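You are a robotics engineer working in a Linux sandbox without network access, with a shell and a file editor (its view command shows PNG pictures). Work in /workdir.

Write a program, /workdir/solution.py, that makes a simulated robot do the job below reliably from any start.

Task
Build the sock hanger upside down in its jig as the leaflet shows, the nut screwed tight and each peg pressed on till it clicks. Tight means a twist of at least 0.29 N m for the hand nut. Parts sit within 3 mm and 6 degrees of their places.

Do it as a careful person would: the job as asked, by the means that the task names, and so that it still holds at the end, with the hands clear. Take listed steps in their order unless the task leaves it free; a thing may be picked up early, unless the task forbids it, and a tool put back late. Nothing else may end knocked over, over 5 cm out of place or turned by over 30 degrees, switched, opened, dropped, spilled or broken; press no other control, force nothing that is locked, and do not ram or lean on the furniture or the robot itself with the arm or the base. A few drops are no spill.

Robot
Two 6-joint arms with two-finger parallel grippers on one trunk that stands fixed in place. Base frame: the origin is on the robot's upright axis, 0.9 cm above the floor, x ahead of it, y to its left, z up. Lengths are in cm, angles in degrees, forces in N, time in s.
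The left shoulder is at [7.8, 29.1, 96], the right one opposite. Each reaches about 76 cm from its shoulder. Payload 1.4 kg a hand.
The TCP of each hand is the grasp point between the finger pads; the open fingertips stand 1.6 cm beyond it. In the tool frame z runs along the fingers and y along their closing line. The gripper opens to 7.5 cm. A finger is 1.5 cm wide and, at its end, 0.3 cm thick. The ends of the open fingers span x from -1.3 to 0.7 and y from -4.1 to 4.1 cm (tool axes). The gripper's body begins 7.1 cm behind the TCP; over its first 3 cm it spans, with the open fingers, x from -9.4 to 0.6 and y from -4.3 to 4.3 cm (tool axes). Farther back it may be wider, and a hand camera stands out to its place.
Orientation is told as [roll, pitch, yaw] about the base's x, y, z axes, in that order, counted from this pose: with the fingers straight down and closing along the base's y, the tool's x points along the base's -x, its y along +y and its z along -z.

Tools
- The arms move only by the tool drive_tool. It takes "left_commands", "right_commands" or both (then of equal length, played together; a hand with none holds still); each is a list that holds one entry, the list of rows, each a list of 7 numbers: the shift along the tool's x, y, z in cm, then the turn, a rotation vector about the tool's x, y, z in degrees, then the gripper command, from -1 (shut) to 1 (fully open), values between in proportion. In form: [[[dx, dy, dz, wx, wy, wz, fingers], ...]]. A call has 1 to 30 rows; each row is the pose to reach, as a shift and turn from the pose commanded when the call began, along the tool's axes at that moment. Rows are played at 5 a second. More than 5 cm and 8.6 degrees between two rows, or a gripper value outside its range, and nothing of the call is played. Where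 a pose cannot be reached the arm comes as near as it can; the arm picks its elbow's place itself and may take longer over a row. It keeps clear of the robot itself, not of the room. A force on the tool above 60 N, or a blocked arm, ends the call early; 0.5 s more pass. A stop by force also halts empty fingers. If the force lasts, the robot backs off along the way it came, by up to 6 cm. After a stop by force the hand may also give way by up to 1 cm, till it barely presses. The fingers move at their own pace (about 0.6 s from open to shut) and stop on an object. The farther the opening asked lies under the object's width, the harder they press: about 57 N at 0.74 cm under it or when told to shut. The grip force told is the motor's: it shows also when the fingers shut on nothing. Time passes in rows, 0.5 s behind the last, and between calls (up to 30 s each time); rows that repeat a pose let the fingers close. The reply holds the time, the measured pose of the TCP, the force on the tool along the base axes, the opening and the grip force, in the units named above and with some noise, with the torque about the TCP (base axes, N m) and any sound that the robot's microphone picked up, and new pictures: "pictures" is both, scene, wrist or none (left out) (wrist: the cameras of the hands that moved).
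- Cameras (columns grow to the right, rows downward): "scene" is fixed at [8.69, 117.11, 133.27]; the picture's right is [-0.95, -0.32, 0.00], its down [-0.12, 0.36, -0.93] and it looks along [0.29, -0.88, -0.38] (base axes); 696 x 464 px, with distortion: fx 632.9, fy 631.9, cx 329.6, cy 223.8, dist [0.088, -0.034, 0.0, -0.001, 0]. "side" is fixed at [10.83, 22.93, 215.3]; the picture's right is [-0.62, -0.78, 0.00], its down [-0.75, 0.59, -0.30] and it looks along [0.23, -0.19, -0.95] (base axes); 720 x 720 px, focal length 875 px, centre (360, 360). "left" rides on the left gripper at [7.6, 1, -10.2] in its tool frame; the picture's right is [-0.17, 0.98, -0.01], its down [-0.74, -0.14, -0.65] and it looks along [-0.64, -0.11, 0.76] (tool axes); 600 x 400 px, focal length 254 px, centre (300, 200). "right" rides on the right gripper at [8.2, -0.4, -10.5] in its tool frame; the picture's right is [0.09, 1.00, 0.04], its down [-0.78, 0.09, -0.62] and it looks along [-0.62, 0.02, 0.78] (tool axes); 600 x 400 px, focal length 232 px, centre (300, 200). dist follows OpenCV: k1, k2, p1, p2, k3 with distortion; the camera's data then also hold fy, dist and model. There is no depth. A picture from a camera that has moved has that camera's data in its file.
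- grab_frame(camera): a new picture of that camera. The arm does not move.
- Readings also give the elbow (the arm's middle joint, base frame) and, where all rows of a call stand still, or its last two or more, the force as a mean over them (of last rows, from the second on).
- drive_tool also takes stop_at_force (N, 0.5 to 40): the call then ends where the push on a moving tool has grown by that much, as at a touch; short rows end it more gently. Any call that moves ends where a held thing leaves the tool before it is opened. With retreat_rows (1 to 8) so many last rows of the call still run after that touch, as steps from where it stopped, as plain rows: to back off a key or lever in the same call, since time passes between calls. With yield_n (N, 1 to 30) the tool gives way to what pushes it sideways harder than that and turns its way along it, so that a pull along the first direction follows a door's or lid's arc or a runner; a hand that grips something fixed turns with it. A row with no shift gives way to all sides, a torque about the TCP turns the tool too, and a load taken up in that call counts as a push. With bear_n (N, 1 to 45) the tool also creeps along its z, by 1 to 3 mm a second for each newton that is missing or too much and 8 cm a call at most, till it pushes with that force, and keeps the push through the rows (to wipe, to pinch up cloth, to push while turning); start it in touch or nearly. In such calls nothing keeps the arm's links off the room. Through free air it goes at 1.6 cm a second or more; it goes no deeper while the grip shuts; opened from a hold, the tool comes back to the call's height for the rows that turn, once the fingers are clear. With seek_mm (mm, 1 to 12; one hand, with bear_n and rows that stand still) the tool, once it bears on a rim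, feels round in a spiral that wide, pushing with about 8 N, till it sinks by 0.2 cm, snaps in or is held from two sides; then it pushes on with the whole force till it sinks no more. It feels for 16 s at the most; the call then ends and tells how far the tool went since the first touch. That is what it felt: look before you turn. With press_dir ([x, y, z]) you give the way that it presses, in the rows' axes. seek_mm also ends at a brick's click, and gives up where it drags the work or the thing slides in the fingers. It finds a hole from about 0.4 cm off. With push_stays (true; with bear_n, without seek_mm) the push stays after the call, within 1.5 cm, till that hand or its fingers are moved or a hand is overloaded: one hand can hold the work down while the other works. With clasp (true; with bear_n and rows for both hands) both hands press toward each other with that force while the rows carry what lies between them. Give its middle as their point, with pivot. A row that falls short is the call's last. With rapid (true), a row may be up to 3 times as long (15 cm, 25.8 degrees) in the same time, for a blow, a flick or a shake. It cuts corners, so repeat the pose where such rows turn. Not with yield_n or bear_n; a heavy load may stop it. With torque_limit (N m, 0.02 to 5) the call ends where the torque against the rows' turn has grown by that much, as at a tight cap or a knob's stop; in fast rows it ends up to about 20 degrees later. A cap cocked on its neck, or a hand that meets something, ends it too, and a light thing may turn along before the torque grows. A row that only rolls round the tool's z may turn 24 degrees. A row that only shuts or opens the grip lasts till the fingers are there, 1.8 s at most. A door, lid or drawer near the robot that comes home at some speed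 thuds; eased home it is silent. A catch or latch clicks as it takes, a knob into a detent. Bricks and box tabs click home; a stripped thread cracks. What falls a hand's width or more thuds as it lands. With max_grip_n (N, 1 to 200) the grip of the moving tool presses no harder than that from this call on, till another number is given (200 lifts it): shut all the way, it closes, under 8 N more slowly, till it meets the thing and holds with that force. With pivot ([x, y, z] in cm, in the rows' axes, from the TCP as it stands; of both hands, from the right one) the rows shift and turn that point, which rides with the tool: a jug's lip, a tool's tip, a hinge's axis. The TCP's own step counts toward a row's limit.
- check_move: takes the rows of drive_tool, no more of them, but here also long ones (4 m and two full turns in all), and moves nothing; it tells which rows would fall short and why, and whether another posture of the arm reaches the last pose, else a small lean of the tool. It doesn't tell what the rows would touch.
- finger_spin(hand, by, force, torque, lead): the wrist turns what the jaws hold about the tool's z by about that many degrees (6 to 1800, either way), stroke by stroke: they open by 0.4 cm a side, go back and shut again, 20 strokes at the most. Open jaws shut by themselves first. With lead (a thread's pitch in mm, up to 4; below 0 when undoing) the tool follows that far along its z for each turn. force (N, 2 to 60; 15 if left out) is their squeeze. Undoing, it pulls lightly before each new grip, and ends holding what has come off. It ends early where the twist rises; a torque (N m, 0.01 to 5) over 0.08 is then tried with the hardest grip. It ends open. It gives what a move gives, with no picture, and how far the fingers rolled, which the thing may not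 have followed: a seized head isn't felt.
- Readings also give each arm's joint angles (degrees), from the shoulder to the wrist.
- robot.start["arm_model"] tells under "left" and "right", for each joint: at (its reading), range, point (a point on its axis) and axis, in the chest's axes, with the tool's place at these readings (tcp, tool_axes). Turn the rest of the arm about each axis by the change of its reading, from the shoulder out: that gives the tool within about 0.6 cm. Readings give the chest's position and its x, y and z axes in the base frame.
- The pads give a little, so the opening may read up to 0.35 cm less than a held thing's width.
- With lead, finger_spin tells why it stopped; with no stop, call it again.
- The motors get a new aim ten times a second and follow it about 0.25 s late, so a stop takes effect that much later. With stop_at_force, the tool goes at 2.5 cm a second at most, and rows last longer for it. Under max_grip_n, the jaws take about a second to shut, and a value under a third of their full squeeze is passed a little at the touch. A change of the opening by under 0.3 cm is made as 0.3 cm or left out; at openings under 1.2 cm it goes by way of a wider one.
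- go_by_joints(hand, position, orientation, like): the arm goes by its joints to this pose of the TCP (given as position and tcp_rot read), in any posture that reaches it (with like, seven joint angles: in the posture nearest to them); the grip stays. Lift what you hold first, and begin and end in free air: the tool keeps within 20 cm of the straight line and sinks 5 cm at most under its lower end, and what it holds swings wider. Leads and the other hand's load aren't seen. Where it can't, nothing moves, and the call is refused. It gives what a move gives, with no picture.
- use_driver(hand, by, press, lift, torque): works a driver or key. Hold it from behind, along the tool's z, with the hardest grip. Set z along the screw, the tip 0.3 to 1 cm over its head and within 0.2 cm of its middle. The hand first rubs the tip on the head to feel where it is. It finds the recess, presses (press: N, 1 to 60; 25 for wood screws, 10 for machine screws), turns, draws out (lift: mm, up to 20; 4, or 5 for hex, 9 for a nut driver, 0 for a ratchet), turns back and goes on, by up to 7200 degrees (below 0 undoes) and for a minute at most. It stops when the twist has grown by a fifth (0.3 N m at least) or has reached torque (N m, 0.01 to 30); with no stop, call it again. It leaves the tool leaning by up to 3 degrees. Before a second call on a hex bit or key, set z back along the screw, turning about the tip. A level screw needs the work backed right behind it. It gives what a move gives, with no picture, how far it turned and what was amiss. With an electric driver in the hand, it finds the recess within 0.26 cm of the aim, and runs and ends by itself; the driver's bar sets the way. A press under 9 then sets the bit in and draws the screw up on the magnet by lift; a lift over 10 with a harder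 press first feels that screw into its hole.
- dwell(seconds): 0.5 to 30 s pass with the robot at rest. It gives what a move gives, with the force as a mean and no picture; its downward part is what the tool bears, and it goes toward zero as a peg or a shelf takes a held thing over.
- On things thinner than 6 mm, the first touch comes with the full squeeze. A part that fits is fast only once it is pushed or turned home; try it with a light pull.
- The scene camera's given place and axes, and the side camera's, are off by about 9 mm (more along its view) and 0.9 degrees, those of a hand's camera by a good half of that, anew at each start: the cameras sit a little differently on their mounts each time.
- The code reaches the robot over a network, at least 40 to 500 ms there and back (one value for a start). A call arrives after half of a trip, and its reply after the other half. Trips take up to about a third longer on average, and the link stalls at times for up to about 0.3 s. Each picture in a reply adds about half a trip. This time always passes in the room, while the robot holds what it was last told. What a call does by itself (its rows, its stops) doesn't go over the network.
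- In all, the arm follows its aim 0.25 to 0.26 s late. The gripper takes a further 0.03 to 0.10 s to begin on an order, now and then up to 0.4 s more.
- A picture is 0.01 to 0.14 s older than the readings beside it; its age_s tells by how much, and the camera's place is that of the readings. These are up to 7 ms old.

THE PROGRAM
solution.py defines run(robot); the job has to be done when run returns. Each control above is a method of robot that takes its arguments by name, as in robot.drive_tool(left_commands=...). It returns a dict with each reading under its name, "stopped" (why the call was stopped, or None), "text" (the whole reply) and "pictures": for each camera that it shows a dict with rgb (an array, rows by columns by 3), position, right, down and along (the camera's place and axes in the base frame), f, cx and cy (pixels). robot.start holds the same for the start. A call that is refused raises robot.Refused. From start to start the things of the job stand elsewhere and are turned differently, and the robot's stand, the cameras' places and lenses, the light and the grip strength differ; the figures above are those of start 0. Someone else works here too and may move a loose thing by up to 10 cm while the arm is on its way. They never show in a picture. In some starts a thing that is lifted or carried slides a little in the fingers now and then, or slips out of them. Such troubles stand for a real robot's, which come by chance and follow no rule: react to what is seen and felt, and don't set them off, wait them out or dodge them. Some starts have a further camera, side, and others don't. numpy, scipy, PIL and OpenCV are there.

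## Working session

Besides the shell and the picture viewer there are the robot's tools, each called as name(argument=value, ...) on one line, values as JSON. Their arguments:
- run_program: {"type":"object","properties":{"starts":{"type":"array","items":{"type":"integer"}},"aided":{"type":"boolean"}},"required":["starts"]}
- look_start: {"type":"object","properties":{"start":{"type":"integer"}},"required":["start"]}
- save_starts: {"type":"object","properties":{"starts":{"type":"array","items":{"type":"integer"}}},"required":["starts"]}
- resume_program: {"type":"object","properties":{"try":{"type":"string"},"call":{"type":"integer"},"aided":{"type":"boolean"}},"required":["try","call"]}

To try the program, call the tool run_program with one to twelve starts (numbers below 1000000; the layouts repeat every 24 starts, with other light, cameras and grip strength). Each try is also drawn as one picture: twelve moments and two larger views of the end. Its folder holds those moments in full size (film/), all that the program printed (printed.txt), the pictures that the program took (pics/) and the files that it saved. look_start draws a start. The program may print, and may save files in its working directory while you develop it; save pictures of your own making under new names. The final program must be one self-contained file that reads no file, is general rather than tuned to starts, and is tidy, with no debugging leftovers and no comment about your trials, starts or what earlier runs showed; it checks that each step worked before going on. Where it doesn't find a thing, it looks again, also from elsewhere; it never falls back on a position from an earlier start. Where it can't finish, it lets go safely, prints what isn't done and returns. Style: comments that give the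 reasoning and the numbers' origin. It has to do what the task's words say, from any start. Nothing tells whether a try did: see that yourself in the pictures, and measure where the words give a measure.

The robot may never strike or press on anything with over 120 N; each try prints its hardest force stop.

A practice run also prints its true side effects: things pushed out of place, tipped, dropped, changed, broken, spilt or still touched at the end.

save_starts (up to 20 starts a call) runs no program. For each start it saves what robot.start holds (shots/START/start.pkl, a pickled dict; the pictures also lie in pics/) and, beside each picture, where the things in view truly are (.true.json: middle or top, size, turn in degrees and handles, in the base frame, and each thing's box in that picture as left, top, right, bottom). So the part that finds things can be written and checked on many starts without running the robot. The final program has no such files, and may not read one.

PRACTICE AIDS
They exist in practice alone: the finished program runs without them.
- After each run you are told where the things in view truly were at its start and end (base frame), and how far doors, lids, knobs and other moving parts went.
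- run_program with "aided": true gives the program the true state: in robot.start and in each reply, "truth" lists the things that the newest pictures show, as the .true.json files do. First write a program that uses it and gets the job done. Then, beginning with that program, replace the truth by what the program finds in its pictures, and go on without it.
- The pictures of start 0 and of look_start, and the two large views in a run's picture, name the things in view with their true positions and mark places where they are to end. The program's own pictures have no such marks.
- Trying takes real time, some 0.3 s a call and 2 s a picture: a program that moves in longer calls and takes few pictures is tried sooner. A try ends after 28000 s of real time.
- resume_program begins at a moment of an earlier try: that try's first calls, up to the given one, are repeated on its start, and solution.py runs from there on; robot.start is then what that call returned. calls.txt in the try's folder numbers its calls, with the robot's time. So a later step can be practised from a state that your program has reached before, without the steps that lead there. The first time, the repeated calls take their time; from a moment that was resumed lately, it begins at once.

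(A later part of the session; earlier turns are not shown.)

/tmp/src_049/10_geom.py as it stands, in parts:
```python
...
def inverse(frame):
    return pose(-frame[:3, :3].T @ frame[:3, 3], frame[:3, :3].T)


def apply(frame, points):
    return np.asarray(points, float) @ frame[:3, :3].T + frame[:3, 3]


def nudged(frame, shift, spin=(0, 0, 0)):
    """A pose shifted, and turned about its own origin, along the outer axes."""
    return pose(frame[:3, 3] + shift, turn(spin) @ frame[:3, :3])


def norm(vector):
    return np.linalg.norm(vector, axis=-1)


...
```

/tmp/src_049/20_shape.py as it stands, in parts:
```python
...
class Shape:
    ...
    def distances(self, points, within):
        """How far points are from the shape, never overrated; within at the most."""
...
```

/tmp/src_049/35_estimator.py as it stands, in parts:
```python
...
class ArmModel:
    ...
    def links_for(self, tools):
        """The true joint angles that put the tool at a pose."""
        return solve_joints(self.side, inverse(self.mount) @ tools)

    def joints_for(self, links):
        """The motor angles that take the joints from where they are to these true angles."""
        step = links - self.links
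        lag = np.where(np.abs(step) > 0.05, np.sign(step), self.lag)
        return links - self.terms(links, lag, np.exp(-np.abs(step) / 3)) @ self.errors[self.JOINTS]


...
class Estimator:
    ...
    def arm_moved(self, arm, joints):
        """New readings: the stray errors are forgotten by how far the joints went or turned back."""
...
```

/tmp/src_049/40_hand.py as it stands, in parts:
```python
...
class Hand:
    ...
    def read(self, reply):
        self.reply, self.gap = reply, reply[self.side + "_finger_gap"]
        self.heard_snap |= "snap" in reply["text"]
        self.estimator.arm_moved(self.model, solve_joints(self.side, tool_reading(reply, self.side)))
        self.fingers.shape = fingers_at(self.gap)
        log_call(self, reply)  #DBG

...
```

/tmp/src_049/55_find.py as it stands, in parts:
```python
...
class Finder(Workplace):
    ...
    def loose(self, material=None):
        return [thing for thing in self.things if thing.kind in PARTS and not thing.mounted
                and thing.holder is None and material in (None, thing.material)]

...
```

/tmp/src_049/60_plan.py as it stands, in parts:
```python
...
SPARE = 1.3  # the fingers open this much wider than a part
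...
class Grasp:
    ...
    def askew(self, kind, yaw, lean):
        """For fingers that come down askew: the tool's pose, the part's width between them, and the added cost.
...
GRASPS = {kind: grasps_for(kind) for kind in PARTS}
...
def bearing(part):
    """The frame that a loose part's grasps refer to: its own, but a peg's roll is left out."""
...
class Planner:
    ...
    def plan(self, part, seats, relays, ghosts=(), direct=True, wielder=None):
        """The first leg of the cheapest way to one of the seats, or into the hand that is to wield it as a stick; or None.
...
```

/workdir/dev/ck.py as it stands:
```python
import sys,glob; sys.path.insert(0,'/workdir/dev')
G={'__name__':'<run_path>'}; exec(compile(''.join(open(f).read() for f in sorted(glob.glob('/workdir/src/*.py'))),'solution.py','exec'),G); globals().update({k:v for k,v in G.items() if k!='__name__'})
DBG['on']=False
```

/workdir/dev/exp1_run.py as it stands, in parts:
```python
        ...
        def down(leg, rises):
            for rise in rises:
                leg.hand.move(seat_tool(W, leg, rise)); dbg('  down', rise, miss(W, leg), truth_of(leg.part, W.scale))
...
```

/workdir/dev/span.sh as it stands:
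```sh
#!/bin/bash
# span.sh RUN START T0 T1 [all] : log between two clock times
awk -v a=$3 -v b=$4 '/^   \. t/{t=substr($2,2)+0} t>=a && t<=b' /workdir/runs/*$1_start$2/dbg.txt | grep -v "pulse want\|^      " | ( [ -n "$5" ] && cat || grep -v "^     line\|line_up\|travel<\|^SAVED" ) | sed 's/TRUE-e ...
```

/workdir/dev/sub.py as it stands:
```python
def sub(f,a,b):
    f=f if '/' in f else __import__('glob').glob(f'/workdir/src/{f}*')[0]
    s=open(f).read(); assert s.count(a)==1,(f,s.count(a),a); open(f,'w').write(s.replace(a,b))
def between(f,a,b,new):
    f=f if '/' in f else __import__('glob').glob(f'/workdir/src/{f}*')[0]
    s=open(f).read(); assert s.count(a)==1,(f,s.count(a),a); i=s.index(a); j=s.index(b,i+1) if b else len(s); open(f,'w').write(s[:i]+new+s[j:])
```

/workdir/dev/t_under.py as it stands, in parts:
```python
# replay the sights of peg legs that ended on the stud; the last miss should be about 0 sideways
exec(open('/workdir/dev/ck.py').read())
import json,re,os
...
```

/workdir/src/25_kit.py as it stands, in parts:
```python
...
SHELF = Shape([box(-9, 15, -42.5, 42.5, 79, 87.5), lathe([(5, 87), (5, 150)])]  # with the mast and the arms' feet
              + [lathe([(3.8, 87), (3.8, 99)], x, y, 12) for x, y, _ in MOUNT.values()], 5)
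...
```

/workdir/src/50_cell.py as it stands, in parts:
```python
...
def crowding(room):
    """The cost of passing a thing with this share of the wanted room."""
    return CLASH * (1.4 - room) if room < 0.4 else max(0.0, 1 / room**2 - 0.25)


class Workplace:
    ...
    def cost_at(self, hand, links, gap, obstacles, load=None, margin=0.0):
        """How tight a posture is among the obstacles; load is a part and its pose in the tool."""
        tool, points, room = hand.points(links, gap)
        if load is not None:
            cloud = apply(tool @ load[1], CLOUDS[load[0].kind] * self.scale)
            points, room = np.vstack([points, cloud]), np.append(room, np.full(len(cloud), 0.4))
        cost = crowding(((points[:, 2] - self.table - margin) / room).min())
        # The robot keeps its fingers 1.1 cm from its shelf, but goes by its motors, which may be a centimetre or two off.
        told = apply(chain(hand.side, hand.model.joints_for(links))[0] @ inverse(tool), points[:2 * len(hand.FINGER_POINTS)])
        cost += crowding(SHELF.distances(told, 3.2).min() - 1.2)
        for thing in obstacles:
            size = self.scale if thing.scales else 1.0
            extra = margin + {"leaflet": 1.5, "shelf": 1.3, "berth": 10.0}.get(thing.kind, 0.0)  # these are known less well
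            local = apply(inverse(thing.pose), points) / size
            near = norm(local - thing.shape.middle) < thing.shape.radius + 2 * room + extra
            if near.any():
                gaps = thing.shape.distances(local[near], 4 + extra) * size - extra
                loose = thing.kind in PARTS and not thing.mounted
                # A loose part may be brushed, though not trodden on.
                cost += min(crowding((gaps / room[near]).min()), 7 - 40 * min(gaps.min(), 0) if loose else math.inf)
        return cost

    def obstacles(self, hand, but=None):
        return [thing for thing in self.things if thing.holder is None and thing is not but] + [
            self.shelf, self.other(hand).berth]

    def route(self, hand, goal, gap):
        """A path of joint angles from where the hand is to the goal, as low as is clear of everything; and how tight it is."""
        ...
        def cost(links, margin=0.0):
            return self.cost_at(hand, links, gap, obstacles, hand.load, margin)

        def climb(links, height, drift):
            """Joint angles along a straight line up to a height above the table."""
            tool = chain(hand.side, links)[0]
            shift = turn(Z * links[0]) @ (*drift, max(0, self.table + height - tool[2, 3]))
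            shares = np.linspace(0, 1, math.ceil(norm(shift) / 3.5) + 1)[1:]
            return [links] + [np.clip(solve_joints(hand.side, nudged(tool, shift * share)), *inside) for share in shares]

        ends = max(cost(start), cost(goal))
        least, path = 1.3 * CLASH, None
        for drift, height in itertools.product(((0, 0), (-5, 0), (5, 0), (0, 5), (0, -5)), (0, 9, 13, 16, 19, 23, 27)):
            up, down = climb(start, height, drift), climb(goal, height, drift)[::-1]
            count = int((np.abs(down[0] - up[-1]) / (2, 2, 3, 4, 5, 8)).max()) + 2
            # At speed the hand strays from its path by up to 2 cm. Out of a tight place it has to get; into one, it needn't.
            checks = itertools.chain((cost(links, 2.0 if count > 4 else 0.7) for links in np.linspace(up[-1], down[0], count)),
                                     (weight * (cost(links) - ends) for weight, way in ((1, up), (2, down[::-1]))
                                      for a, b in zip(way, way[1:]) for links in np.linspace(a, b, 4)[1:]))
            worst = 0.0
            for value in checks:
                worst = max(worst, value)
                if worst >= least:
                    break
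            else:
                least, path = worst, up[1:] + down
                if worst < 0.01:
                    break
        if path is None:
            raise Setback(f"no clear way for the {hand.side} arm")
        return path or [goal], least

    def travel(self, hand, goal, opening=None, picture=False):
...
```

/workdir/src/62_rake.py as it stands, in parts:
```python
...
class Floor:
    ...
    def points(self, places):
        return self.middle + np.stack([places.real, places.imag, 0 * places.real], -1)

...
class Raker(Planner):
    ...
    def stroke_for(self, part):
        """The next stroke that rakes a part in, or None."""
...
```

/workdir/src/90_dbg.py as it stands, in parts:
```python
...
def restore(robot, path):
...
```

```bash
cd /workdir && grep -n "SHELF" -B3 -A3 src/25_kit.py; grep -n "MOUNT" src/10_geom.py | head; dev/span.sh 051 62 1059 1110 all | grep "travel\|SETBACK" | cut -c1-330; grep -n "SETBACK the right arm stopped: stopped" runs/051_start62/dbg.txt | cut -c1-600; dev/callof.sh 051 62; awk '$2>1078 && $2<1100' runs/051_start62/calls.txt | cut -c1-300; ls runs/051_start62/film
```

```text
52-FINGER_ROOT, FINGER_END = (-5.9, 0.595, 0.329, 2.337, -4.975), (-5.9, 0.595, 0.37, 2.52, -6.2)
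53-SHUT_TIP = frustum((*FINGER_TIP[:2], -FINGER_TIP[3], *FINGER_TIP[3:]))[0]
54-PALM = Shape([box(-9.4, 0.7, -7, 7, -9, -5.7)], 5)  # as far as it hides things from its camera
55:SHELF = Shape([box(-9, 15, -42.5, 42.5, 79, 87.5), lathe([(5, 87), (5, 150)])]  # with the mast and the arms' feet
56-              + [lathe([(3.8, 87), (3.8, 99)], x, y, 12) for x, y, _ in MOUNT.values()], 5)
57-
58-
87:MOUNT = {"left": np.array([6.0, 30.0, 96.0]), "right": np.array([6.0, -30.0, 96.0])}
99:    shoulder = MOUNT[side] + yaw[:, 0] * SHOULDER
108:    points = np.array([MOUNT[side], shoulder, elbow, cuff, wrist, wrist])
122:    x, y, z = np.moveaxis(tools[..., :3, 3] - axes @ WRIST_TO_TCP - MOUNT[side], -1, 0)
 . t1069.4 l travel<travel [16.33 47.86 102.76] lag [0.6 -0.8 0.9 1.2 -0. -0.5] F [3.7, 4.2, 3.6] gap 4.21 
 . t1070.4 l travel<travel [15.92 47.82 102.77] lag [0.6 -1.1 1.1 0.8 -0. -0.4] F [4.2, 3.8, 4.1] gap 4.21 
 . t1071.3 l rest<travel<pick [15.9 47.81 102.76] lag [-0. 0. -0. 0. 0. -0.1] F [1.9, 0.2, 0.3] gap 4.21 
 . t1075.4 r travel<pick [21.68 -39.64 97.95] lag [0.5 -0.1 1. 1. 1.2 -1.8] F [1.4, -2.5, 2.4] gap 3.48 
 . t1078.5 r travel<pick [19.83 -35.12 80.17] lag [0.7 0.9 0.7 -1.9 0.2 0.1] F [-0.7, -2.7, 4.1] gap 3.48 
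SETBACK the right arm stopped: out of reach
 . t1095.9 r travel<pick [18.61 -34.46 86.03] lag [-0.3 7.3 8.9 -22.3 -0.1 -2.4] F [1.6, 0.8, 6.9] gap 3.99 stopped in row 13 (right hand): the force on the tool passed its limit at 70 N (th
SETBACK the right arm stopped: stopped in row 13 (right hand): the force on the tool passed its limit at 70 N (the readings are from after the stop) (hand on the robot's body); the commanded
2116:SETBACK the right arm stopped: stopped in row 13 (right hand): the force on the tool passed its limit at 70 N (the readings are from after the stop) (hand on the robot's body); the commanded pose is now the measured one
stock=33 teal1.0=77 teal2.0=109 teal3.0=131 teal4.0=161 orange1.0=180 dark0.5=200 dark1.0=451 yellow1.0=486 yellow2.0=525 yellow2.5=553 yellow3.0=602 yellow3.5=639 yellow4.0=657 blue1.0=689 blue2.0=734 blue2.5=762 blue3.0=785 blue3.5=832 blue4.0=848 red0.0=863 red0.5=891 red1.0=907 
577 1078.5 s drive_tool
578 1080.2 s drive_tool
579 1080.4 s grab_frame
580 1081.4 s drive_tool
581 1082.3 s go_by_joints
582 1083.2 s drive_tool
583 1084.5 s drive_tool
584 1086.0 s drive_tool
585 1095.9 s drive_tool
586 1096.9 s go_by_joints
587 1097.8 s drive_tool
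588 1099.2 s drive_tool
00_0s.png
01_57s.png
02_92s.png
03_182s.png
04_279s.png
05_388s.png
06_593s.png
07_778s.png
08_959s.png
09_1188s.png
10_1401s.png
11_1639s.png
```

```bash
cd /workdir && cat src/60_plan.py
```

```text
# ---------------------------------------------------------------------------
# Planning. The arms reach far only with the fingers leaning outward, and a
# lying peg has to end upright, so one grip often can't take a part to its
# seat. Then the part is laid on a free spot and gripped anew, by either hand.
# ---------------------------------------------------------------------------

PAD = np.array([(x, 0, z) for z in np.arange(-0.5, 1.6, 0.1) for x in np.arange(0.5, -0.7 + 0.845 * (z - 1.58), -0.1)])
PAD_LENGTH = 2.6  # of a finger, level, as far as it comes down beside a part
SPARE = 1.3  # the fingers open this much wider than a part
# A lying peg's level frame (x toward its jaws, z up) in its own, where x is the side that is up.
LYING = pose(axes=np.array([Z, -Y, X]).T)
ALL_ROUND = range(0, 360, 15)
# How the fingers may come down askew on a part: turned about the upright, and leaning sideways.
SKEWS = dict.fromkeys(PARTS, list(itertools.product(ALL_ROUND, [0]))) | {
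    "arm": list(itertools.product(range(-40, 41, 20), [0])), "peg": list(itertools.product(range(-50, 51, 10), (-15, 0, 15)))}


class Grasp:
    """A tool pose in a part's frame, with the pads' patch between two heights centred on x.

    The pads turn the part till their closing line has only those of the part's axes in it that square names.
    """

    def __init__(self, x, low, high, yaw, tilt, width, cost, final=True, square=(1, 1, 0), frame=np.eye(4)):
        axes = tool_axes(yaw, tilt)
        pad = PAD @ axes.T
        lift = low - pad[:, 2].min() + 0.08
        middle = pad[pad[:, 2] + lift < high].mean(0)
        self.pinch, self.from_pinch = frame @ pose(X * x), pose((-middle[0], -middle[1], lift), axes)
        self.tool = self.pinch @ self.from_pinch
        self.yaw, self.tilt, self.width, self.final, self.square = yaw, tilt, width, final, square
        self.cost = cost + 0.4 * ((tilt - 10) / 40)**2
        self.label = (x, low, yaw, tilt)  #DBG

    def askew(self, kind, yaw, lean):
        """For fingers that come down askew: the tool's pose, the part's width between them, and the added cost.

        A long part swings round as they shut. Of leaning fingers, the lower one is to stand on the floor.
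        """
        span, cost = self.width, 0.0
        if kind in ("arm", "peg") and (yaw or lean):
            span = (span + PAD_LENGTH * math.sin(abs(yaw) * RAD)) / math.cos(yaw * RAD)
            cost = (abs(yaw) / 12)**1.6 * (1 + (kind == "arm")) + abs(lean) / 4 if self.yaw % 180 == 0 else math.inf
        lift = max((span + SPARE + 0.6) / 2 * math.sin(abs(lean) * RAD) - 0.35, 0)
        return self.pinch @ pose(Z * lift, turn(Z * yaw) @ turn(X * lean)) @ self.from_pinch, span, cost


def grasps_for(kind):
    tilts = (-32, -24, -12, 0, 12, 24, 34, 44)
    if kind == "arm":
        body = [Grasp(x, 0.22, ARM_HEIGHT, yaw, tilt, 2 * ARM_HALF_WIDTH, cost + 0.3 * (yaw != 0), abs(x) < 3, Y)
                for x, cost in ((-2.4, 0), (0.6, 0.7), (-4.2, 1.5), (3.6, 1.5)) for yaw in (0, 180) for tilt in tilts]
        return body + [Grasp(ARM_STUDS["yellow"], ARM_HEIGHT + 0.15, ARM_HEIGHT + STUD_HEIGHT, yaw, tilt, 2 * STUD_RADIUS, 6, False)
                       for yaw in (-120, -90, -60, 60, 90, 120) for tilt in (20, 32, 44)]
    if kind == "peg":
        across = [Grasp(x, low, 0.6, yaw, tilt, 2 * PEG_RADIUS, cost, low < -0.3 and x > 2.5, frame=LYING)
                  for x, low, cost in ((2.85, -0.47, 0), (3.7, -0.42, 1.0), (0.8, -0.55, 2.0), (2.6, 0.15, 6.0))
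                  for yaw in (0, 180) for tilt in tilts + (-38, 48)]
        return across + [Grasp(PEG_LENGTH / 2, -0.32, 0.4, yaw + off, tilt, PEG_LENGTH, 3 + abs(off) / 5, False, (1, 1, 1), LYING)
                         for yaw in (90, -90) for off in (0, -15, 15) for tilt in (-20, 0, 20, 34, 44)]
    radius, low, high = {"disc": (DISC_RADIUS, 0.2, DISC_HEIGHT), "nut": (NUT_RADIUS, 0.3, 1.3)}.get(kind, (PEG_RADIUS, 1.5, 4.2))
    return [Grasp(0, low, high, 0, tilt, 2 * radius, 0) for tilt in tilts]


GRASPS = {kind: grasps_for(kind) for kind in PARTS}
# Held by its end so, an arm stands out ahead on the camera's side, and hangs upright from a tool that leans far out.
STICK_GRASPS = [grasp for grasp in GRASPS["arm"] if not grasp.final and grasp.tilt < -20 and inverse(grasp.tool)[0, 3] > 0]


@functools.lru_cache
def approaches(kind):
    """The tool poses, widths and costs of Grasp.askew, as tables by skew and grasp."""
    table = [[grasp.askew(kind, *skew) for grasp in GRASPS[kind]] for skew in SKEWS[kind]]
    return [np.array([[entry[k] for entry in row] for row in table]) for k in range(3)]


def bearing(part):
    """The frame that a loose part's grasps refer to: its own, but a peg's roll is left out."""
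    if part.kind != "peg":
        return part.pose
    along = part.pose[:3, 2]
    level = unit(np.cross(along, Z))
    return pose(part.position, np.array([np.cross(level, along), level, along]).T)


# One carry: a hand grips a part and takes it to the tool pose end: on a seat, on the table if seat is None, and
# nowhere if end is None too. Of the cost of the part's whole way, risk is the share of this first grip.
Leg = collections.namedtuple("Leg", "cost risk hand part grasp skew end seat")


class Seat:
    """A part's place on the thing that carries it."""

    def __init__(self, base, frame):
        self.base, self.frame, self.part = base, frame, None
        self.fast = self.tried = False  # whether the part is home for good, and whether that has been tried

    def pose(self, scale):
        return self.base.pose @ pose(self.frame[:3, 3] * scale, self.frame[:3, :3])


class Planner:
    REGRIP = 4.0  # the cost of laying a part down on the way

    def __init__(self, place):
        self.place = place
        self.mistrust = collections.Counter()  # added costs of what has failed lately
        self.shunned = []  # places where a part did not come to rest on the table

    def free_table(self, things):
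        """A map, in centimetres with the robot in its middle, of the room to these things and the known ground's rim."""
        free = np.zeros((240, 240), np.uint8)
        cv2.fillConvexPoly(free, cv2.convexHull(np.int32(self.place.ground + 120.5)), 1)
        free = cv2.dilate(free, np.ones((3, 3), np.uint8))
        for x, y, _ in self.shunned:
            cv2.circle(free, (int(x + 120.5), int(y + 120.5)), 4, 0, cv2.FILLED)
        for thing in things:
            for corners in thing.shape.corners:
                cv2.fillConvexPoly(free, cv2.convexHull(np.int32(apply(thing.pose, corners * self.place.scale)[:, :2] + 120.5)), 0)
        return cv2.distanceTransform(free, cv2.DIST_L2, 5).T

    def spots(self, part, least=1.9):
        """Poses on the bare table that leave this much room, with their costs."""
        place = self.place
        free = self.free_table(thing for thing in place.things if thing is not part)
        rest = {"peg": turn(Y * 3) @ LYING[:3, :3].T}.get(part.kind, np.eye(3))
        grid = np.array(list(itertools.product(range(20, 70, 4), range(-68, 69, 4))))
        frames, costs = [], []
        for yaw in range(0, 360, 30):
            axes = turn(Z * yaw) @ rest
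            points = CLOUDS[part.kind] * place.scale @ axes.T
            origins = grid - points[:, :2].mean(0)
            cells = np.int32(origins[:, None] + points[:, :2] + 120.5)
            for origin, room in zip(origins, free[cells[..., 0], cells[..., 1]].min(1)):
                if room > least:
                    frames.append(pose((*origin, place.table - points[:, 2].min()), axes))
                    costs.append(4 / min(room, 7) + 10 * (room < 1.9))
        return frames, costs

    def cost_of(self, hand, tool, gaps, obstacles, load=None):
        """The cost of coming down on a pose from above with the first gap between the fingers, and of the others there."""
        worst = 0.0
        for rise, gap in [(0, gap) for gap in gaps] + [(1.5, gaps[0]), (3.5, gaps[0])]:
            links = hand.model.links_for(nudged(tool, Z * rise))
            if joint_room(hand.model.joints_for(links)) < 2:
                return math.inf
            worst = max(worst, self.place.cost_at(hand, links, min(gap, hand.OPEN), obstacles, load))
            if worst >= CLASH:
                return math.inf
        return worst

    def spot_for(self, hand):
        """A pose of the tool that lays the held part on the table: flat or nearly, or else with the fingers as in a usual grip."""
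        place, part = self.place, hand.held
        frames, spot_costs = self.spots(part, 0.9)
        if not place.heights(apply(hand.source, CLOUDS[part.kind] * place.scale), ("jig", "board", *PARTS)).any():
            frames, spot_costs = frames + [hand.source], spot_costs + [8]  # back to where it came from
        flat = inverse(part.frame)
        if part.kind == "peg":  # any side of it may be up
            flat = pose(axes=turn(-Z * heading(-flat[:3, 2]))) @ flat
        pitches = 0, -5, 5, -12, 12
        grips = [flat @ pose(axes=turn(Y * pitch)) for pitch in pitches] + [GRASPS[part.kind][4].tool]
        tools = place.grounded(hand, np.vstack([np.reshape(frames, (-1, 4, 4)) @ grip for grip in grips]))
        room = joint_room(hand.model.links_for(tools))
        costs = np.add.outer(np.abs([*pitches, 20]), spot_costs).ravel() + 6 / np.clip(room, 2, 25)
        costs += norm(tools[:, :3, 3] - part.position) / 40
        costs += 6 * ramp(norm((tools[:, :3, 3] - MOUNT[hand.side])[:, :2]), 45, 65)  # far out, it is hard to pick up again
        least, best = math.inf, None
        for index in np.argsort(costs):
            if costs[index] < least and room[index] > 2:
                total = costs[index] + self.cost_of(hand, nudged(tools[index], Z * 0.3), [hand.gap + SPARE], place.obstacles(hand))
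                if total < least:
                    least, best = total, tools[index]
        if best is None:
            raise Setback(f"there is no spot for the {part.kind}")
        return best

    def roofed(self, part, ghosts):
        """Whether a part would catch on the hanger if it were lifted straight up."""
        place = self.place
        above = place.cloud(part) * (1, 1, 0) + Z * place.hub.position[2]
        return any(thing.shape.distances(apply(inverse(thing.pose), above) / place.scale, 1).min() < 0.3
                   for thing in (*place.things, *ghosts) if thing.mounted)

    def plan(self, part, seats, relays, ghosts=(), direct=True, wielder=None):
        """The first leg of the cheapest way to one of the seats, or into the hand that is to wield it as a stick; or None.

        Costs start as reach alone; the costly check for room is made only for what lies on the best way so far.
        """
        place, kind = self.place, part.kind
        grasps, skews = GRASPS[kind], SKEWS[kind]
        grips = list(itertools.product(place.hands, grasps))
        lying = nudged(bearing(part), Z * max(place.table - place.cloud(part)[:, 2].min(), 0))  # whatever the estimate's error
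        goals = [(seat, seat.pose(place.scale) @ pose(axes=turn(Z * yaw))) for seat in seats for yaw in ((0,) if kind == "arm" else ALL_ROUND)]
        goals = goals or [(None, lying)]
        spots, spot_costs = self.spots(part) if relays else ([], [])
        # One row for each skew at the start, then for each goal, then for each spot; one column for each grip.
        starts, spans, tolls = approaches(kind)
        ends = np.array([frame for _, frame in goals] + spots)[:, None] @ np.array([grasp.tool for grasp in grasps])
        tools = np.concatenate([lying @ starts, ends])
        is_start, is_goal, is_spot = np.split(np.arange(len(tools)), (len(skews), len(skews) + len(goals)))
        links = np.concatenate([hand.model.links_for(tools) for hand in place.hands], 1)
        room = joint_room(links)
        costs = np.where(room < 2, np.inf, 6 / np.clip(room, 2, 25))
        costs += np.interp(np.abs(links[..., 4]), (45, 68, 78), (0, 1, 6))  # near 90 degrees the wrist is singular
        costs += 5 * ramp(np.abs(links[..., 5]), 108, 116)  # a part may sit some degrees askew in the fingers
        costs += [(grasp.cost + self.mistrust[hand, grasp.yaw, grasp.tilt]) / 2 for hand, grasp in grips]
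        costs[is_start] += np.tile(tolls, 2) + 10 * self.roofed(part, ghosts)
        costs[is_goal] += [0 if grasp.final else np.inf for _, grasp in grips]
        costs[is_spot] += np.reshape(spot_costs, (-1, 1))
        unchecked, haste = np.ones(costs.shape, bool), 0.5
        if wielder:
            costs[is_goal] = [0 if hand is wielder and grasp in STICK_GRASPS else np.inf for hand, grasp in grips]
            unchecked[is_goal] = False
        for _ in range(2500):
            # The longer the search, the more it favours what it has checked already.
            way = self.cheapest(costs + unchecked * haste, is_start, is_goal, is_spot, direct)
            if way is None:
                return None
            fresh = [step for step in way if unchecked[step]]
            if not fresh:
                (start, grip), (end, _) = way[:2]
                hand, grasp = grips[grip]
                total = sum(costs[step] for step in way) + self.REGRIP * (len(way) / 2 - 1)
                seat = goals[end - len(skews)][0] if len(way) == 2 else None
                tool = None if wielder and len(way) == 2 else tools[end, grip % len(grasps)]
                return Leg(total, costs[start, grip], hand, part, grasp, skews[start], tool, seat)
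            for row, grip in fresh:
                hand, grasp = grips[grip]
                span = spans[row, grip % len(grasps)] if row in is_start else grasp.width
                obstacles = place.obstacles(hand, part) + ([] if row in is_goal else list(ghosts))
                gaps = span * place.scale + SPARE, grasp.width * place.scale
                costs[row, grip] += self.cost_of(hand, tools[row, grip % len(grasps)], gaps, obstacles)
                unchecked[row, grip] = False
                if costs[row, grip] == math.inf:
                    break
            else:
                haste += 0.05
        return None

    def cheapest(self, costs, starts, goals, spots, direct):
        """The cheapest chain of (row, grip) pairs from a start to a goal, with up to three regrips."""
        grips = np.arange(costs.shape[1])
        first, last = starts[costs[starts].argmin(0)], goals[costs[goals].argmin(0)]
        to_go, stages, best, way = costs[last, grips], [], math.inf, None
        for regrips in range(4 if len(spots) else 1):
            if regrips:
                onward = costs[spots] + to_go
                via = costs[spots] + onward.min(1)[:, None] + self.REGRIP
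                to_go = via.min(0)
                stages.insert(0, (via.argmin(0), onward.argmin(1)))
            totals = costs[first, grips] + to_go
            if totals.min() < best and (regrips or direct):
                best, grip = totals.min(), totals.argmin()
                way = [(first[grip], grip)]
                for spot_of, grip_of in stages:
                    spot = spot_of[grip]
                    way += [(spots[spot], grip), (spots[spot], grip_of[spot])]
                    grip = grip_of[spot]
                way.append((last[grip], grip))
        return way
```

```bash
cd /workdir && cat > /tmp/t62.py <<'EOF'
exec(open('/workdir/dev/ck.py').read())
W,=restore(None,'runs/051_start62/yellow3.0.pkl')
W,=restore(None,'runs/051_start62/yellow2.5.pkl')
h=W.hands[1]
part=min(W.loose('yellow'),key=lambda p:norm(p.position-(20,-32,75))); print(part.position)
def hov(label,skew,rise):
    g=[g for g in GRASPS['peg'] if g.label==label][0]; a,span,_=g.askew('peg',*skew)
    return h.model.links_for(nudged(bearing(part)@a,Z*rise)),span*W.scale+SPARE
def rep(l,gap):
    tool,pts,room=h.points(l,gap); d=SHELF.distances(pts,9); i=(d-1.3-0.4*room).argmin()
    return 'tcp %s links %s near %s local %s d %.2f room %.1f cost %.1f'%(tool[:3,3],l.round(),pts[i],apply(inverse(tool),pts[i]),d[i],room[i],W.cost_at(h,l,gap,W.obstacles(h)))
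for r in (3.5,1.5,0): print('A',rep(*hov((2.6,0.15,180,12),(-10,-15),r)))
l0,_=hov((2.6,0.15,180,12),(-10,-15),5)
W.estimator.arm_moved(h.model,h.model.joints_for(l0))
l1,gap=hov((2.6,0.15,180,0),(-20,-15),3.5)
for r in (3.5,1.5,0): print('B',rep(*hov((2.6,0.15,180,0),(-20,-15),r)))
print('start',rep(l0,4.79))
path,t=W.route(h,l1,4.79); print(t)
for l in path: print(rep(l,4.79))
EOF
python /tmp/t62.py
```

```text
[ 20.   -31.85  74.84]
A tcp [ 19.99 -34.95  80.11] links [-18.   7.  56.  44.  14. -90.] near [ 16.92 -35.97  86.01] local [ 0.55  4.12 -5.3 ] d 1.92 room 0.7 cost 2.3
A tcp [ 19.99 -34.95  78.11] links [-18.  11.  57.  38.  14. -91.] near [ 16.92 -35.97  84.01] local [ 0.55  4.12 -5.3 ] d 1.92 room 0.7 cost 2.3
A tcp [ 19.99 -34.95  76.61] links [-18.  15.  58.  34.  14. -91.] near [ 16.92 -35.97  82.51] local [ 0.55  4.12 -5.3 ] d 1.92 room 0.7 cost 2.7
B tcp [ 19.96 -34.88  80.12] links [-10.   9.  55.  42.   7. -73.] near [ 17.11 -34.31  86.39] local [ 0.55  4.41 -5.3 ] d 2.11 room 0.7 cost 1.5
B tcp [ 19.96 -34.88  78.12] links [-10.  13.  56.  36.   7. -73.] near [ 17.11 -34.31  84.39] local [ 0.55  4.41 -5.3 ] d 2.11 room 0.7 cost 1.5
B tcp [ 19.96 -34.88  76.62] links [-10.  17.  57.  32.   7. -73.] near [ 17.11 -34.31  82.89] local [ 0.55  4.41 -5.3 ] d 2.11 room 0.7 cost 1.6
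start tcp [ 19.99 -34.95  81.61] links [-18.   4.  54.  49.  14. -90.] near [ 16.3  -35.78  87.69] local [ 0.55  4.79 -5.3 ] d 1.30 room 0.7 cost 262.1
0.0
tcp [ 19.93 -34.95  84.54] links [-18.  -2.  51.  57.  14. -90.] near [ 16.59 -35.31  88.36] local [ 0.55  4.   -3.1 ] d 1.59 room 0.5 cost 8.9
tcp [ 19.87 -34.95  87.47] links [-18.  -6.  47.  66.  14. -90.] near [ 16.91 -34.95  89.41] local [ 0.55  3.25 -1.3 ] d 1.91 room 0.4 cost 2.6
tcp [ 19.81 -34.95  90.41] links [-18.  -9.  42.  73.  14. -90.] near [ 16.88 -34.19  89.51] local [0.55 2.67 1.58] d 2.01 room 0.2 cost 0.6
tcp [ 19.81 -34.97  93.32] links [-18. -11.  37.  80.  14. -90.] near [ 17.14 -34.29  92.34] local [0.55 2.39 1.58] d 4.84 room 0.2 cost 0.0
tcp [ 19.68 -34.87  93.34] links [-10.  -9.  37.  78.   7. -73.] near [ 17.02 -34.06  92.45] local [0.55 2.39 1.58] d 4.95 room 0.2 cost 0.0
tcp [ 19.75 -34.87  90.03] links [-10.  -7.  42.  70.   7. -73.] near [ 16.85 -33.93  89.22] local [0.55 2.67 1.58] d 1.85 room 0.2 cost 1.2
tcp [ 19.82 -34.87  86.73] links [-10.  -3.  48.  61.   7. -73.] near [ 16.92 -33.93  85.92] local [0.55 2.68 1.58] d 1.92 room 0.2 cost 2.9
tcp [ 19.89 -34.87  83.42] links [-10.   2.  52.  52.   7. -73.] near [ 16.78 -34.11  88.44] local [ 0.55  4.38 -4.  ] d 1.78 room 0.6 cost 3.8
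tcp [ 19.96 -34.88  80.12] links [-10.   9.  55.  42.   7. -73.] near [ 16.78 -34.14  86.5 ] local [ 0.55  4.79 -5.3 ] d 1.78 room 0.7 cost 3.7
```

```bash
cd /workdir && cat > /tmp/e4.py <<'EOF'
exec(open('/workdir/dev/sub.py').read())
sub('50','''        cost += crowding(SHELF''','''        cost += 4 * crowding(SHELF''')
sub('50','''        ends = max(cost(start), cost(goal))
        least''','''        at_start, at_goal = cost(start), cost(goal)
        least''')
sub('50','''(weight * (cost(links) - ends) for weight, way in ((1, up), (2, down[::-1]))''','''(weight * (cost(links) - end) for weight, end, way in ((1, at_start, up), (2, at_goal, down[::-1]))''')
sub('50','''        return path or [goal], least
''','''        return path or [goal], least + at_goal / 3
''')
EOF
python /tmp/e4.py; cat >> /tmp/t62.py <<'EOF'
for r in (3.5,1.5,0): print('C',rep(*hov((2.6,0.15,0,24),(0,-15),r)))
import time; t=time.time()
L=W.planner.plan(part,[s for s in W.seats['yellow'] if not s.part],True); print(L.cost,L.risk,L.grasp.label,L.skew,time.time()-t)
s=W.planner.stroke_for(part); print(s and (s[0],s.hand.side,s[2][:3,3],s[3]))
EOF
python /tmp/t62.py; grep -n "\.route(" src/*
```

```text
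[ 20.   -31.85  74.84]
A tcp [ 19.99 -34.95  80.11] links [-18.   7.  56.  44.  14. -90.] near [ 16.92 -35.97  86.01] local [ 0.55  4.12 -5.3 ] d 1.92 room 0.7 cost 6.1
A tcp [ 19.99 -34.95  78.11] links [-18.  11.  57.  38.  14. -91.] near [ 16.92 -35.97  84.01] local [ 0.55  4.12 -5.3 ] d 1.92 room 0.7 cost 6.2
A tcp [ 19.99 -34.95  76.61] links [-18.  15.  58.  34.  14. -91.] near [ 16.92 -35.97  82.51] local [ 0.55  4.12 -5.3 ] d 1.92 room 0.7 cost 6.7
B tcp [ 19.96 -34.88  80.12] links [-10.   9.  55.  42.   7. -73.] near [ 17.11 -34.31  86.39] local [ 0.55  4.41 -5.3 ] d 2.11 room 0.7 cost 3.5
B tcp [ 19.96 -34.88  78.12] links [-10.  13.  56.  36.   7. -73.] near [ 17.11 -34.31  84.39] local [ 0.55  4.41 -5.3 ] d 2.11 room 0.7 cost 3.6
B tcp [ 19.96 -34.88  76.62] links [-10.  17.  57.  32.   7. -73.] near [ 17.11 -34.31  82.89] local [ 0.55  4.41 -5.3 ] d 2.11 room 0.7 cost 3.8
start tcp [ 19.99 -34.95  81.61] links [-18.   4.  54.  49.  14. -90.] near [ 16.3  -35.78  87.69] local [ 0.55  4.79 -5.3 ] d 1.30 room 0.7 cost 626.9
3.0233016173356266
tcp [ 22.38 -35.7   81.66] links [-18.   8.  49.  50.  14. -90.] near [ 18.68 -36.53  87.74] local [ 0.55  4.8  -5.3 ] d 3.68 room 0.7 cost 0.0
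tcp [ 24.76 -36.45  81.71] links [-18.  13.  43.  51.  14. -90.] near [ 21.06 -37.29  87.79] local [ 0.55  4.79 -5.3 ] d 6.06 room 0.7 cost 0.0
tcp [ 24.89 -35.7   80.22] links [-10.  17.  43.  45.   7. -73.] near [ 21.71 -34.97  86.6 ] local [ 0.55  4.8  -5.3 ] d 6.71 room 0.7 cost 0.0
tcp [ 22.42 -35.29  80.17] links [-10.  13.  49.  44.   7. -73.] near [ 19.24 -34.55  86.55] local [ 0.55  4.79 -5.3 ] d 4.24 room 0.7 cost 0.0
tcp [ 19.96 -34.88  80.12] links [-10.   9.  55.  42.   7. -73.] near [ 16.78 -34.14  86.5 ] local [ 0.55  4.79 -5.3 ] d 1.78 room 0.7 cost 9.1
C tcp [ 20.16 -34.19  80.09] links [ -7.   6.  57.  43. -22.  90.] near [ 17.76 -40.78  89.15] local [-9.4  -3.87 -5.3 ] d 2.76 room 0.7 cost 1.6
C tcp [ 20.16 -34.19  78.09] links [ -7.  11.  58.  37. -22.  90.] near [ 17.76 -40.78  87.15] local [-9.4  -3.87 -5.3 ] d 2.76 room 0.7 cost 1.6
C tcp [ 20.16 -34.19  76.59] links [ -7.  14.  59.  32. -22.  90.] near [ 17.76 -40.78  85.65] local [-9.4  -3.87 -5.3 ] d 2.76 room 0.7 cost 2.0
19.613505318901513 8.987241836063081 (2.6, 0.15, 0, 24) (0, -15) 5.7167744636535645
(-6.904335455202076, 'right', array([ 20.03, -30.29,  75.7 ]), array([ 1.49, -8.47,  0.  ]))
src/50_cell.py:148:        path, tightness = self.route(hand, goal, hand.gap if opening is None else max(opening, hand.gap))
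```

```bash
cd /workdir && awk '/^   \. t/{t=substr($2,2)+0} t>=1836 && t<=1856' runs/051_start61/dbg.txt | grep "peg blue\|lifted\|  land\|hover\|^   \. t" | grep -v "pulse" | sed 's/  */ /g' | cut -c1-140 | head -50
```

```text
 . t1836.1 r travel<pick [ 62.68 -44.34 79.11] lag [ 0.5 2. 0.5 -2.2 0.7 -0.5] F [-0.1, -0.9, 3.7] gap 3.01 
 v437 peg blue sup 0.85 out 173 shown 1.00 sur 1.9 [ 0.06 0.1 0.21 -0.1 0.25 -2.58 -0. ]
 v437 peg blue sup 0.95 out 187 shown 1.00 sur 1.4 [-0.16 0.04 0.01 0.33 0.16 3.45 0. ]
 . t1838.0 r move<settle [ 63.04 -43.59 77.33] lag [ 0.4 1.7 0.6 -1.6 -1.2 0.8] F [1.0, -0.6, 3.7] gap 3.01 
 v438 peg blue sup 0.96 out 146 shown 1.00 sur 1.7 [ 0.05 -0.1 0.17 0.29 -0.56 -0.05 -0. ]
 . t1840.0 r move<pick [ 63.07 -43.7 75.72] lag [ 0.2 1.8 0.9 -1.8 -0.9 -0.7] F [0.7, -0.9, 4.4] gap 3.01 
 . t1842.8 r grip<shut<pick [ 63.02 -43.62 75.76] lag [ 0.1 0.1 -0.5 0.1 -0.2 0.1] F [-4.3, 0.7, -0.9] gap 1.09 
 . t1844.3 r move<pick [ 63.39 -43.71 80.32] lag [-0. -1.1 -1.6 2.1 0. 0. ] F [-0.6, 0.5, -4.3] gap 1.09 
 v439 peg blue sup 0.88 out 96 shown 0.67 sur 4.3 [-0.11 0.02 -0.52 0.96 10.05 0.23 0. ]
 v439 peg blue sup 0.69 out 89 shown 0.56 sur 2.2 [-0.03 0.02 -0.2 0.66 6.76 -0.01 0. ]
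 v439 peg blue sup 0.88 out 96 shown 0.67 sur 4.0 [-0.11 0.03 -0.53 1.03 10.14 0.28 0. ]
 v439 peg blue sup 0.77 out 103 shown 0.56 sur 0.7 [-0.01 -0.03 0.18 0.08 0.48 -0.44 0. ]
 v439 peg blue sup 0.77 out 103 shown 0.56 sur 0.6 [-0.12 -0.04 0.2 0.07 0.52 -0.47 0. ]
 v439 peg blue sup 0.88 out 96 shown 0.67 sur 4.0 [-0.11 0.03 -0.53 1.03 10.14 0.28 0. ]
 lifted gap 1.09 TRUE-est [0.69 0.11 0.51] tilt 94/84 yaw 180.0/-9 foot [78.6, 80.7]
 . t1849.8 r travel<landings [ 43.11 -15.07 93.02] lag [ 0.5 -1.5 -0.7 2.5 1.4 2.1] F [10.6, -0.8, -0.6] gap 1.09 
 . t1851.2 r travel<landings [ 43.42 -15. 89.7 ] lag [ 0.4 1. 0.1 -1.1 0.5 0.6] F [1.7, -0.4, 2.8] gap 1.09 
 v440 peg blue sup 0.86 out 95 shown 0.72 sur 1.0 [-0.01 0.04 -0.01 0.56 0.14 -0.4 -0. ]
 v440 peg blue sup 0.84 out 99 shown 0.69 sur 1.6 [ 0.03 0.03 -0.03 0.66 -0.05 -0.87 -0. ]
 v440 peg blue sup 0.95 out 95 shown 0.72 sur 1.1 [-0.02 0.06 -0. 1.05 0.34 -0.6 -0. ]
 v440 peg blue sup 0.89 out 103 shown 0.75 sur 0.7 [-0.03 0.1 0. 1.66 0.51 -0.71 -0. ]
 v440 peg blue sup 0.82 out 106 shown 0.75 sur 0.6 [-0.03 0.1 -0.05 1.75 0.49 -0.81 -0. ]
 v440 peg blue sup 0.95 out 95 shown 0.72 sur 1.1 [-0.02 0.06 -0. 1.05 0.34 -0.6 -0. ]
 v442 peg blue sup 0.93 out 95 shown 0.72 sur 0.6 [-0.01 0.02 -0. 0.33 0.1 -0.39 -0. ]
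 v442 peg blue sup 0.94 out 86 shown 0.61 sur 1.1 [-0.01 0.05 -0.03 0.1 0.12 0.35 0. ]
 . t1853.4 r move<landings [ 43.52 -14.96 88.47] lag [ 0.7 1.6 0.5 -1.3 -1.2 1.1] F [0.7, -0.6, 3.9] gap 1.09 
 v443 peg blue sup 0.84 out 103 shown 0.75 sur 0.7 [-0.01 0.02 -0. 0.54 0.15 -0.02 -0. ]
 v443 peg blue sup 0.95 out 75 shown 0.38 sur 1.0 [-0.01 0.04 -0.02 0.07 0.12 0.32 0. ]
 hover [ 0.19 -0.25 1.5 ] TRUE-est [ 0.67 -0.36 0.29] tilt 11/1 yaw -72.0/-73 foot [85.0, 90.8]
```

```bash
cd /workdir && cat dev/holdset.py dev/t_hold.py; ls -la dev/*.pkl
```

```text
import glob,re,os,pickle,cv2,numpy as np
out=[]
def small(p):
    a=cv2.resize(cv2.imread(p,0),(150,100),interpolation=cv2.INTER_AREA).astype('f4').ravel(); a-=a.mean(); return a/np.linalg.norm(a)
for run in sorted(glob.glob('/workdir/runs/0[34]*')):
    if not os.path.exists(run+'/stock.pkl') or not os.path.exists(run+'/v') or not os.path.exists(run+'/teal1.0.pkl') and not os.path.exists(run+'/teal1.pkl'): continue
    leg=None; legs=[]
    for l in open(run+'/dbg.txt'):
        m=re.match(r'PICK (\w+) (\w+) (\w+) (\(.*?\)) ',l)
        if m: leg=dict(run=run,kind=m[1],material=m[2],side=m[3],label=eval(m[4]),v=[],shut=False); legs.append(leg); continue
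        if l.startswith('SETBACK'): leg=None
        m=re.match(r'   \. t([\d.]+) (\w) (\S+)',l)
        if m and leg:
            if 'shut' in m[3]: leg['shut']=True
            if 'let_go' in m[3] or 'land<' in m[3]: leg=None; continue
        m=re.match(r'      v(\d+) ',l)
        if m and leg and leg['shut'] and int(m[1]) not in leg['v']: leg['v'].append(int(m[1]))
    legs=[o for o in legs if len(o['v'])>=2]
    names=glob.glob(run+'/pics/*_left.png')+glob.glob(run+'/pics/*_right.png')
    if not names or not legs: continue
    A=np.array([small(n) for n in names])
    for o in legs:
        try: o['pics']=[names[(A@small(f'{run}/v/{v:03d}.jpg')).argmax()][:-4] for v in o['v'][:2]]; out.append(o)
        except Exception: pass
pickle.dump(out,open('/workdir/dev/holdset.pkl','wb'))
import collections; print(collections.Counter(o['kind'] for o in out), len({o['run'] for o in out}), out[-1])
exec(open('/workdir/dev/ck.py').read())
import json,pickle
legs=pickle.load(open('dev/holdset.pkl','rb')); kind=sys.argv[1]
def load(leg,n,hand):
    p=n; d=json.load(open(p+'.json')); d['rgb']=cv2.imread(p+'.png')[...,::-1]
    hand.reply=dict(hand.reply,pictures={hand.side:d})
def metrics(f):
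    if not hasattr(f,'dbg') or f.support==0: return (0,0,0,0)
    pixels, normals, misses, left, found, trust, hits=f.dbg
    spans=f.spans*f.border; v=np.linalg.eigh(normals.T@(normals*spans[:,None]))[1][:,0]
    w=f.spans*(normals@v)**2; q=found*np.exp(-(left/0.8)**2)
    return f.support,f.merit,w@q/w.sum(),(w@hits+1)/(w.sum()+2)
rows=[]; SHOW=[int(a) for a in sys.argv[2:]]; ims=[]; lab=[]
for k,leg in enumerate(legs):
    if leg['kind']!=kind or SHOW and k not in SHOW: continue
    try: W,=restore(None,leg['run']+'/stock.pkl')
    except Exception as e: continue
    hand=W.hands[leg['side']=='right']; part=W.loose(leg['material'])
    g=[g for g in GRASPS[kind] if g.label==leg['label']]
    if not part or not g: continue
    part=part[0]; g=g[0]; part.kind=kind
    for t in list(W.things):
        if t is not part: W.estimator.forget(t)
    hand.gap=g.width*W.scale-0.05 if kind!='peg' or g.width>3 else 1.1; hand.fingers.shape=fingers_at(hand.gap)
    part.frame,part.holder,hand.held=inverse(g.tool),hand.model,part
    W.estimator.put(part,doubt((0.15,0.07,0.15),(2,4,2)))
    load(leg,leg['pics'][0],hand)
    try: W.check_hold(hand)
    except Setback: print('odd',k,leg['run'][-11:],leg['label']); continue
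    load(leg,leg['pics'][1],hand); pic=hand.picture()
    end=W.hole(part); p0=pic.project(apply(part.pose,end))[0]
    along=part.pose[:3,0 if kind=='arm' else 2]
    slides=[((s,0.02,s),(0.5,2+10*s,0.5)) for s in (0.05,0.3,0.8)]
    fits=[W.fit(hand,pic,part,doubt(*s,hand.model.pose[:3,:3])) for s in slides]
    f0=part.frame
    for s in (-0.7,-0.35,0.35,0.7):
        part.frame=f0@pose((X if kind=='arm' else Z)*s); fits.append(W.fit(hand,pic,part,doubt(*slides[0],hand.model.pose[:3,:3])))
    rows.append((k,leg['run'][-11:],leg['pics'][1],leg['label'],np.array([(norm(pic.project(apply(f.pose,end))[0]-p0),*metrics(f)) for f in fits])))
    if SHOW:
        m=rows[-1][4]; sc=m[:,1:]@(0,1,1,0); ok=m[:,0]<2.5
        for i in (np.argmax(sc-9*~ok),np.argmax(sc-9*ok)):
            f=fits[i]; c=p0 if kind=='arm' else pic.project(apply(f.pose,Z*2))[0]; r=30 if kind=='arm' else 55; kk=300/(2*r); org=c-r+.5
            M=np.array([[kk,0,(.5-org[0])*kk-.5],[0,kk,(.5-org[1])*kk-.5]]); im=cv2.warpAffine(np.clip(pic.rgb[...,::-1],0,255).astype(np.uint8),M,(300,300),flags=cv2.INTER_CUBIC); draw_fit(im,f,kk,org); ims.append(im); lab.append('%d #%d %s'%(k,i,m[i,1:4]))
if SHOW:
    from mont import mont; mont(ims,6,'pics/m.png',lab)
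else: pickle.dump(rows,open(f'dev/hold_{kind}.pkl','wb'))
-rw-r--r-- 1 agent agent 100023 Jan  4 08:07 dev/alltruth.pkl
-rw-r--r-- 1 agent agent 117686 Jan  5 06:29 dev/hold_arm.pkl
-rw-r--r-- 1 agent agent 246107 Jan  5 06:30 dev/hold_peg.pkl
-rw-r--r-- 1 agent agent 184374 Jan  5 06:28 dev/holdset.pkl
```

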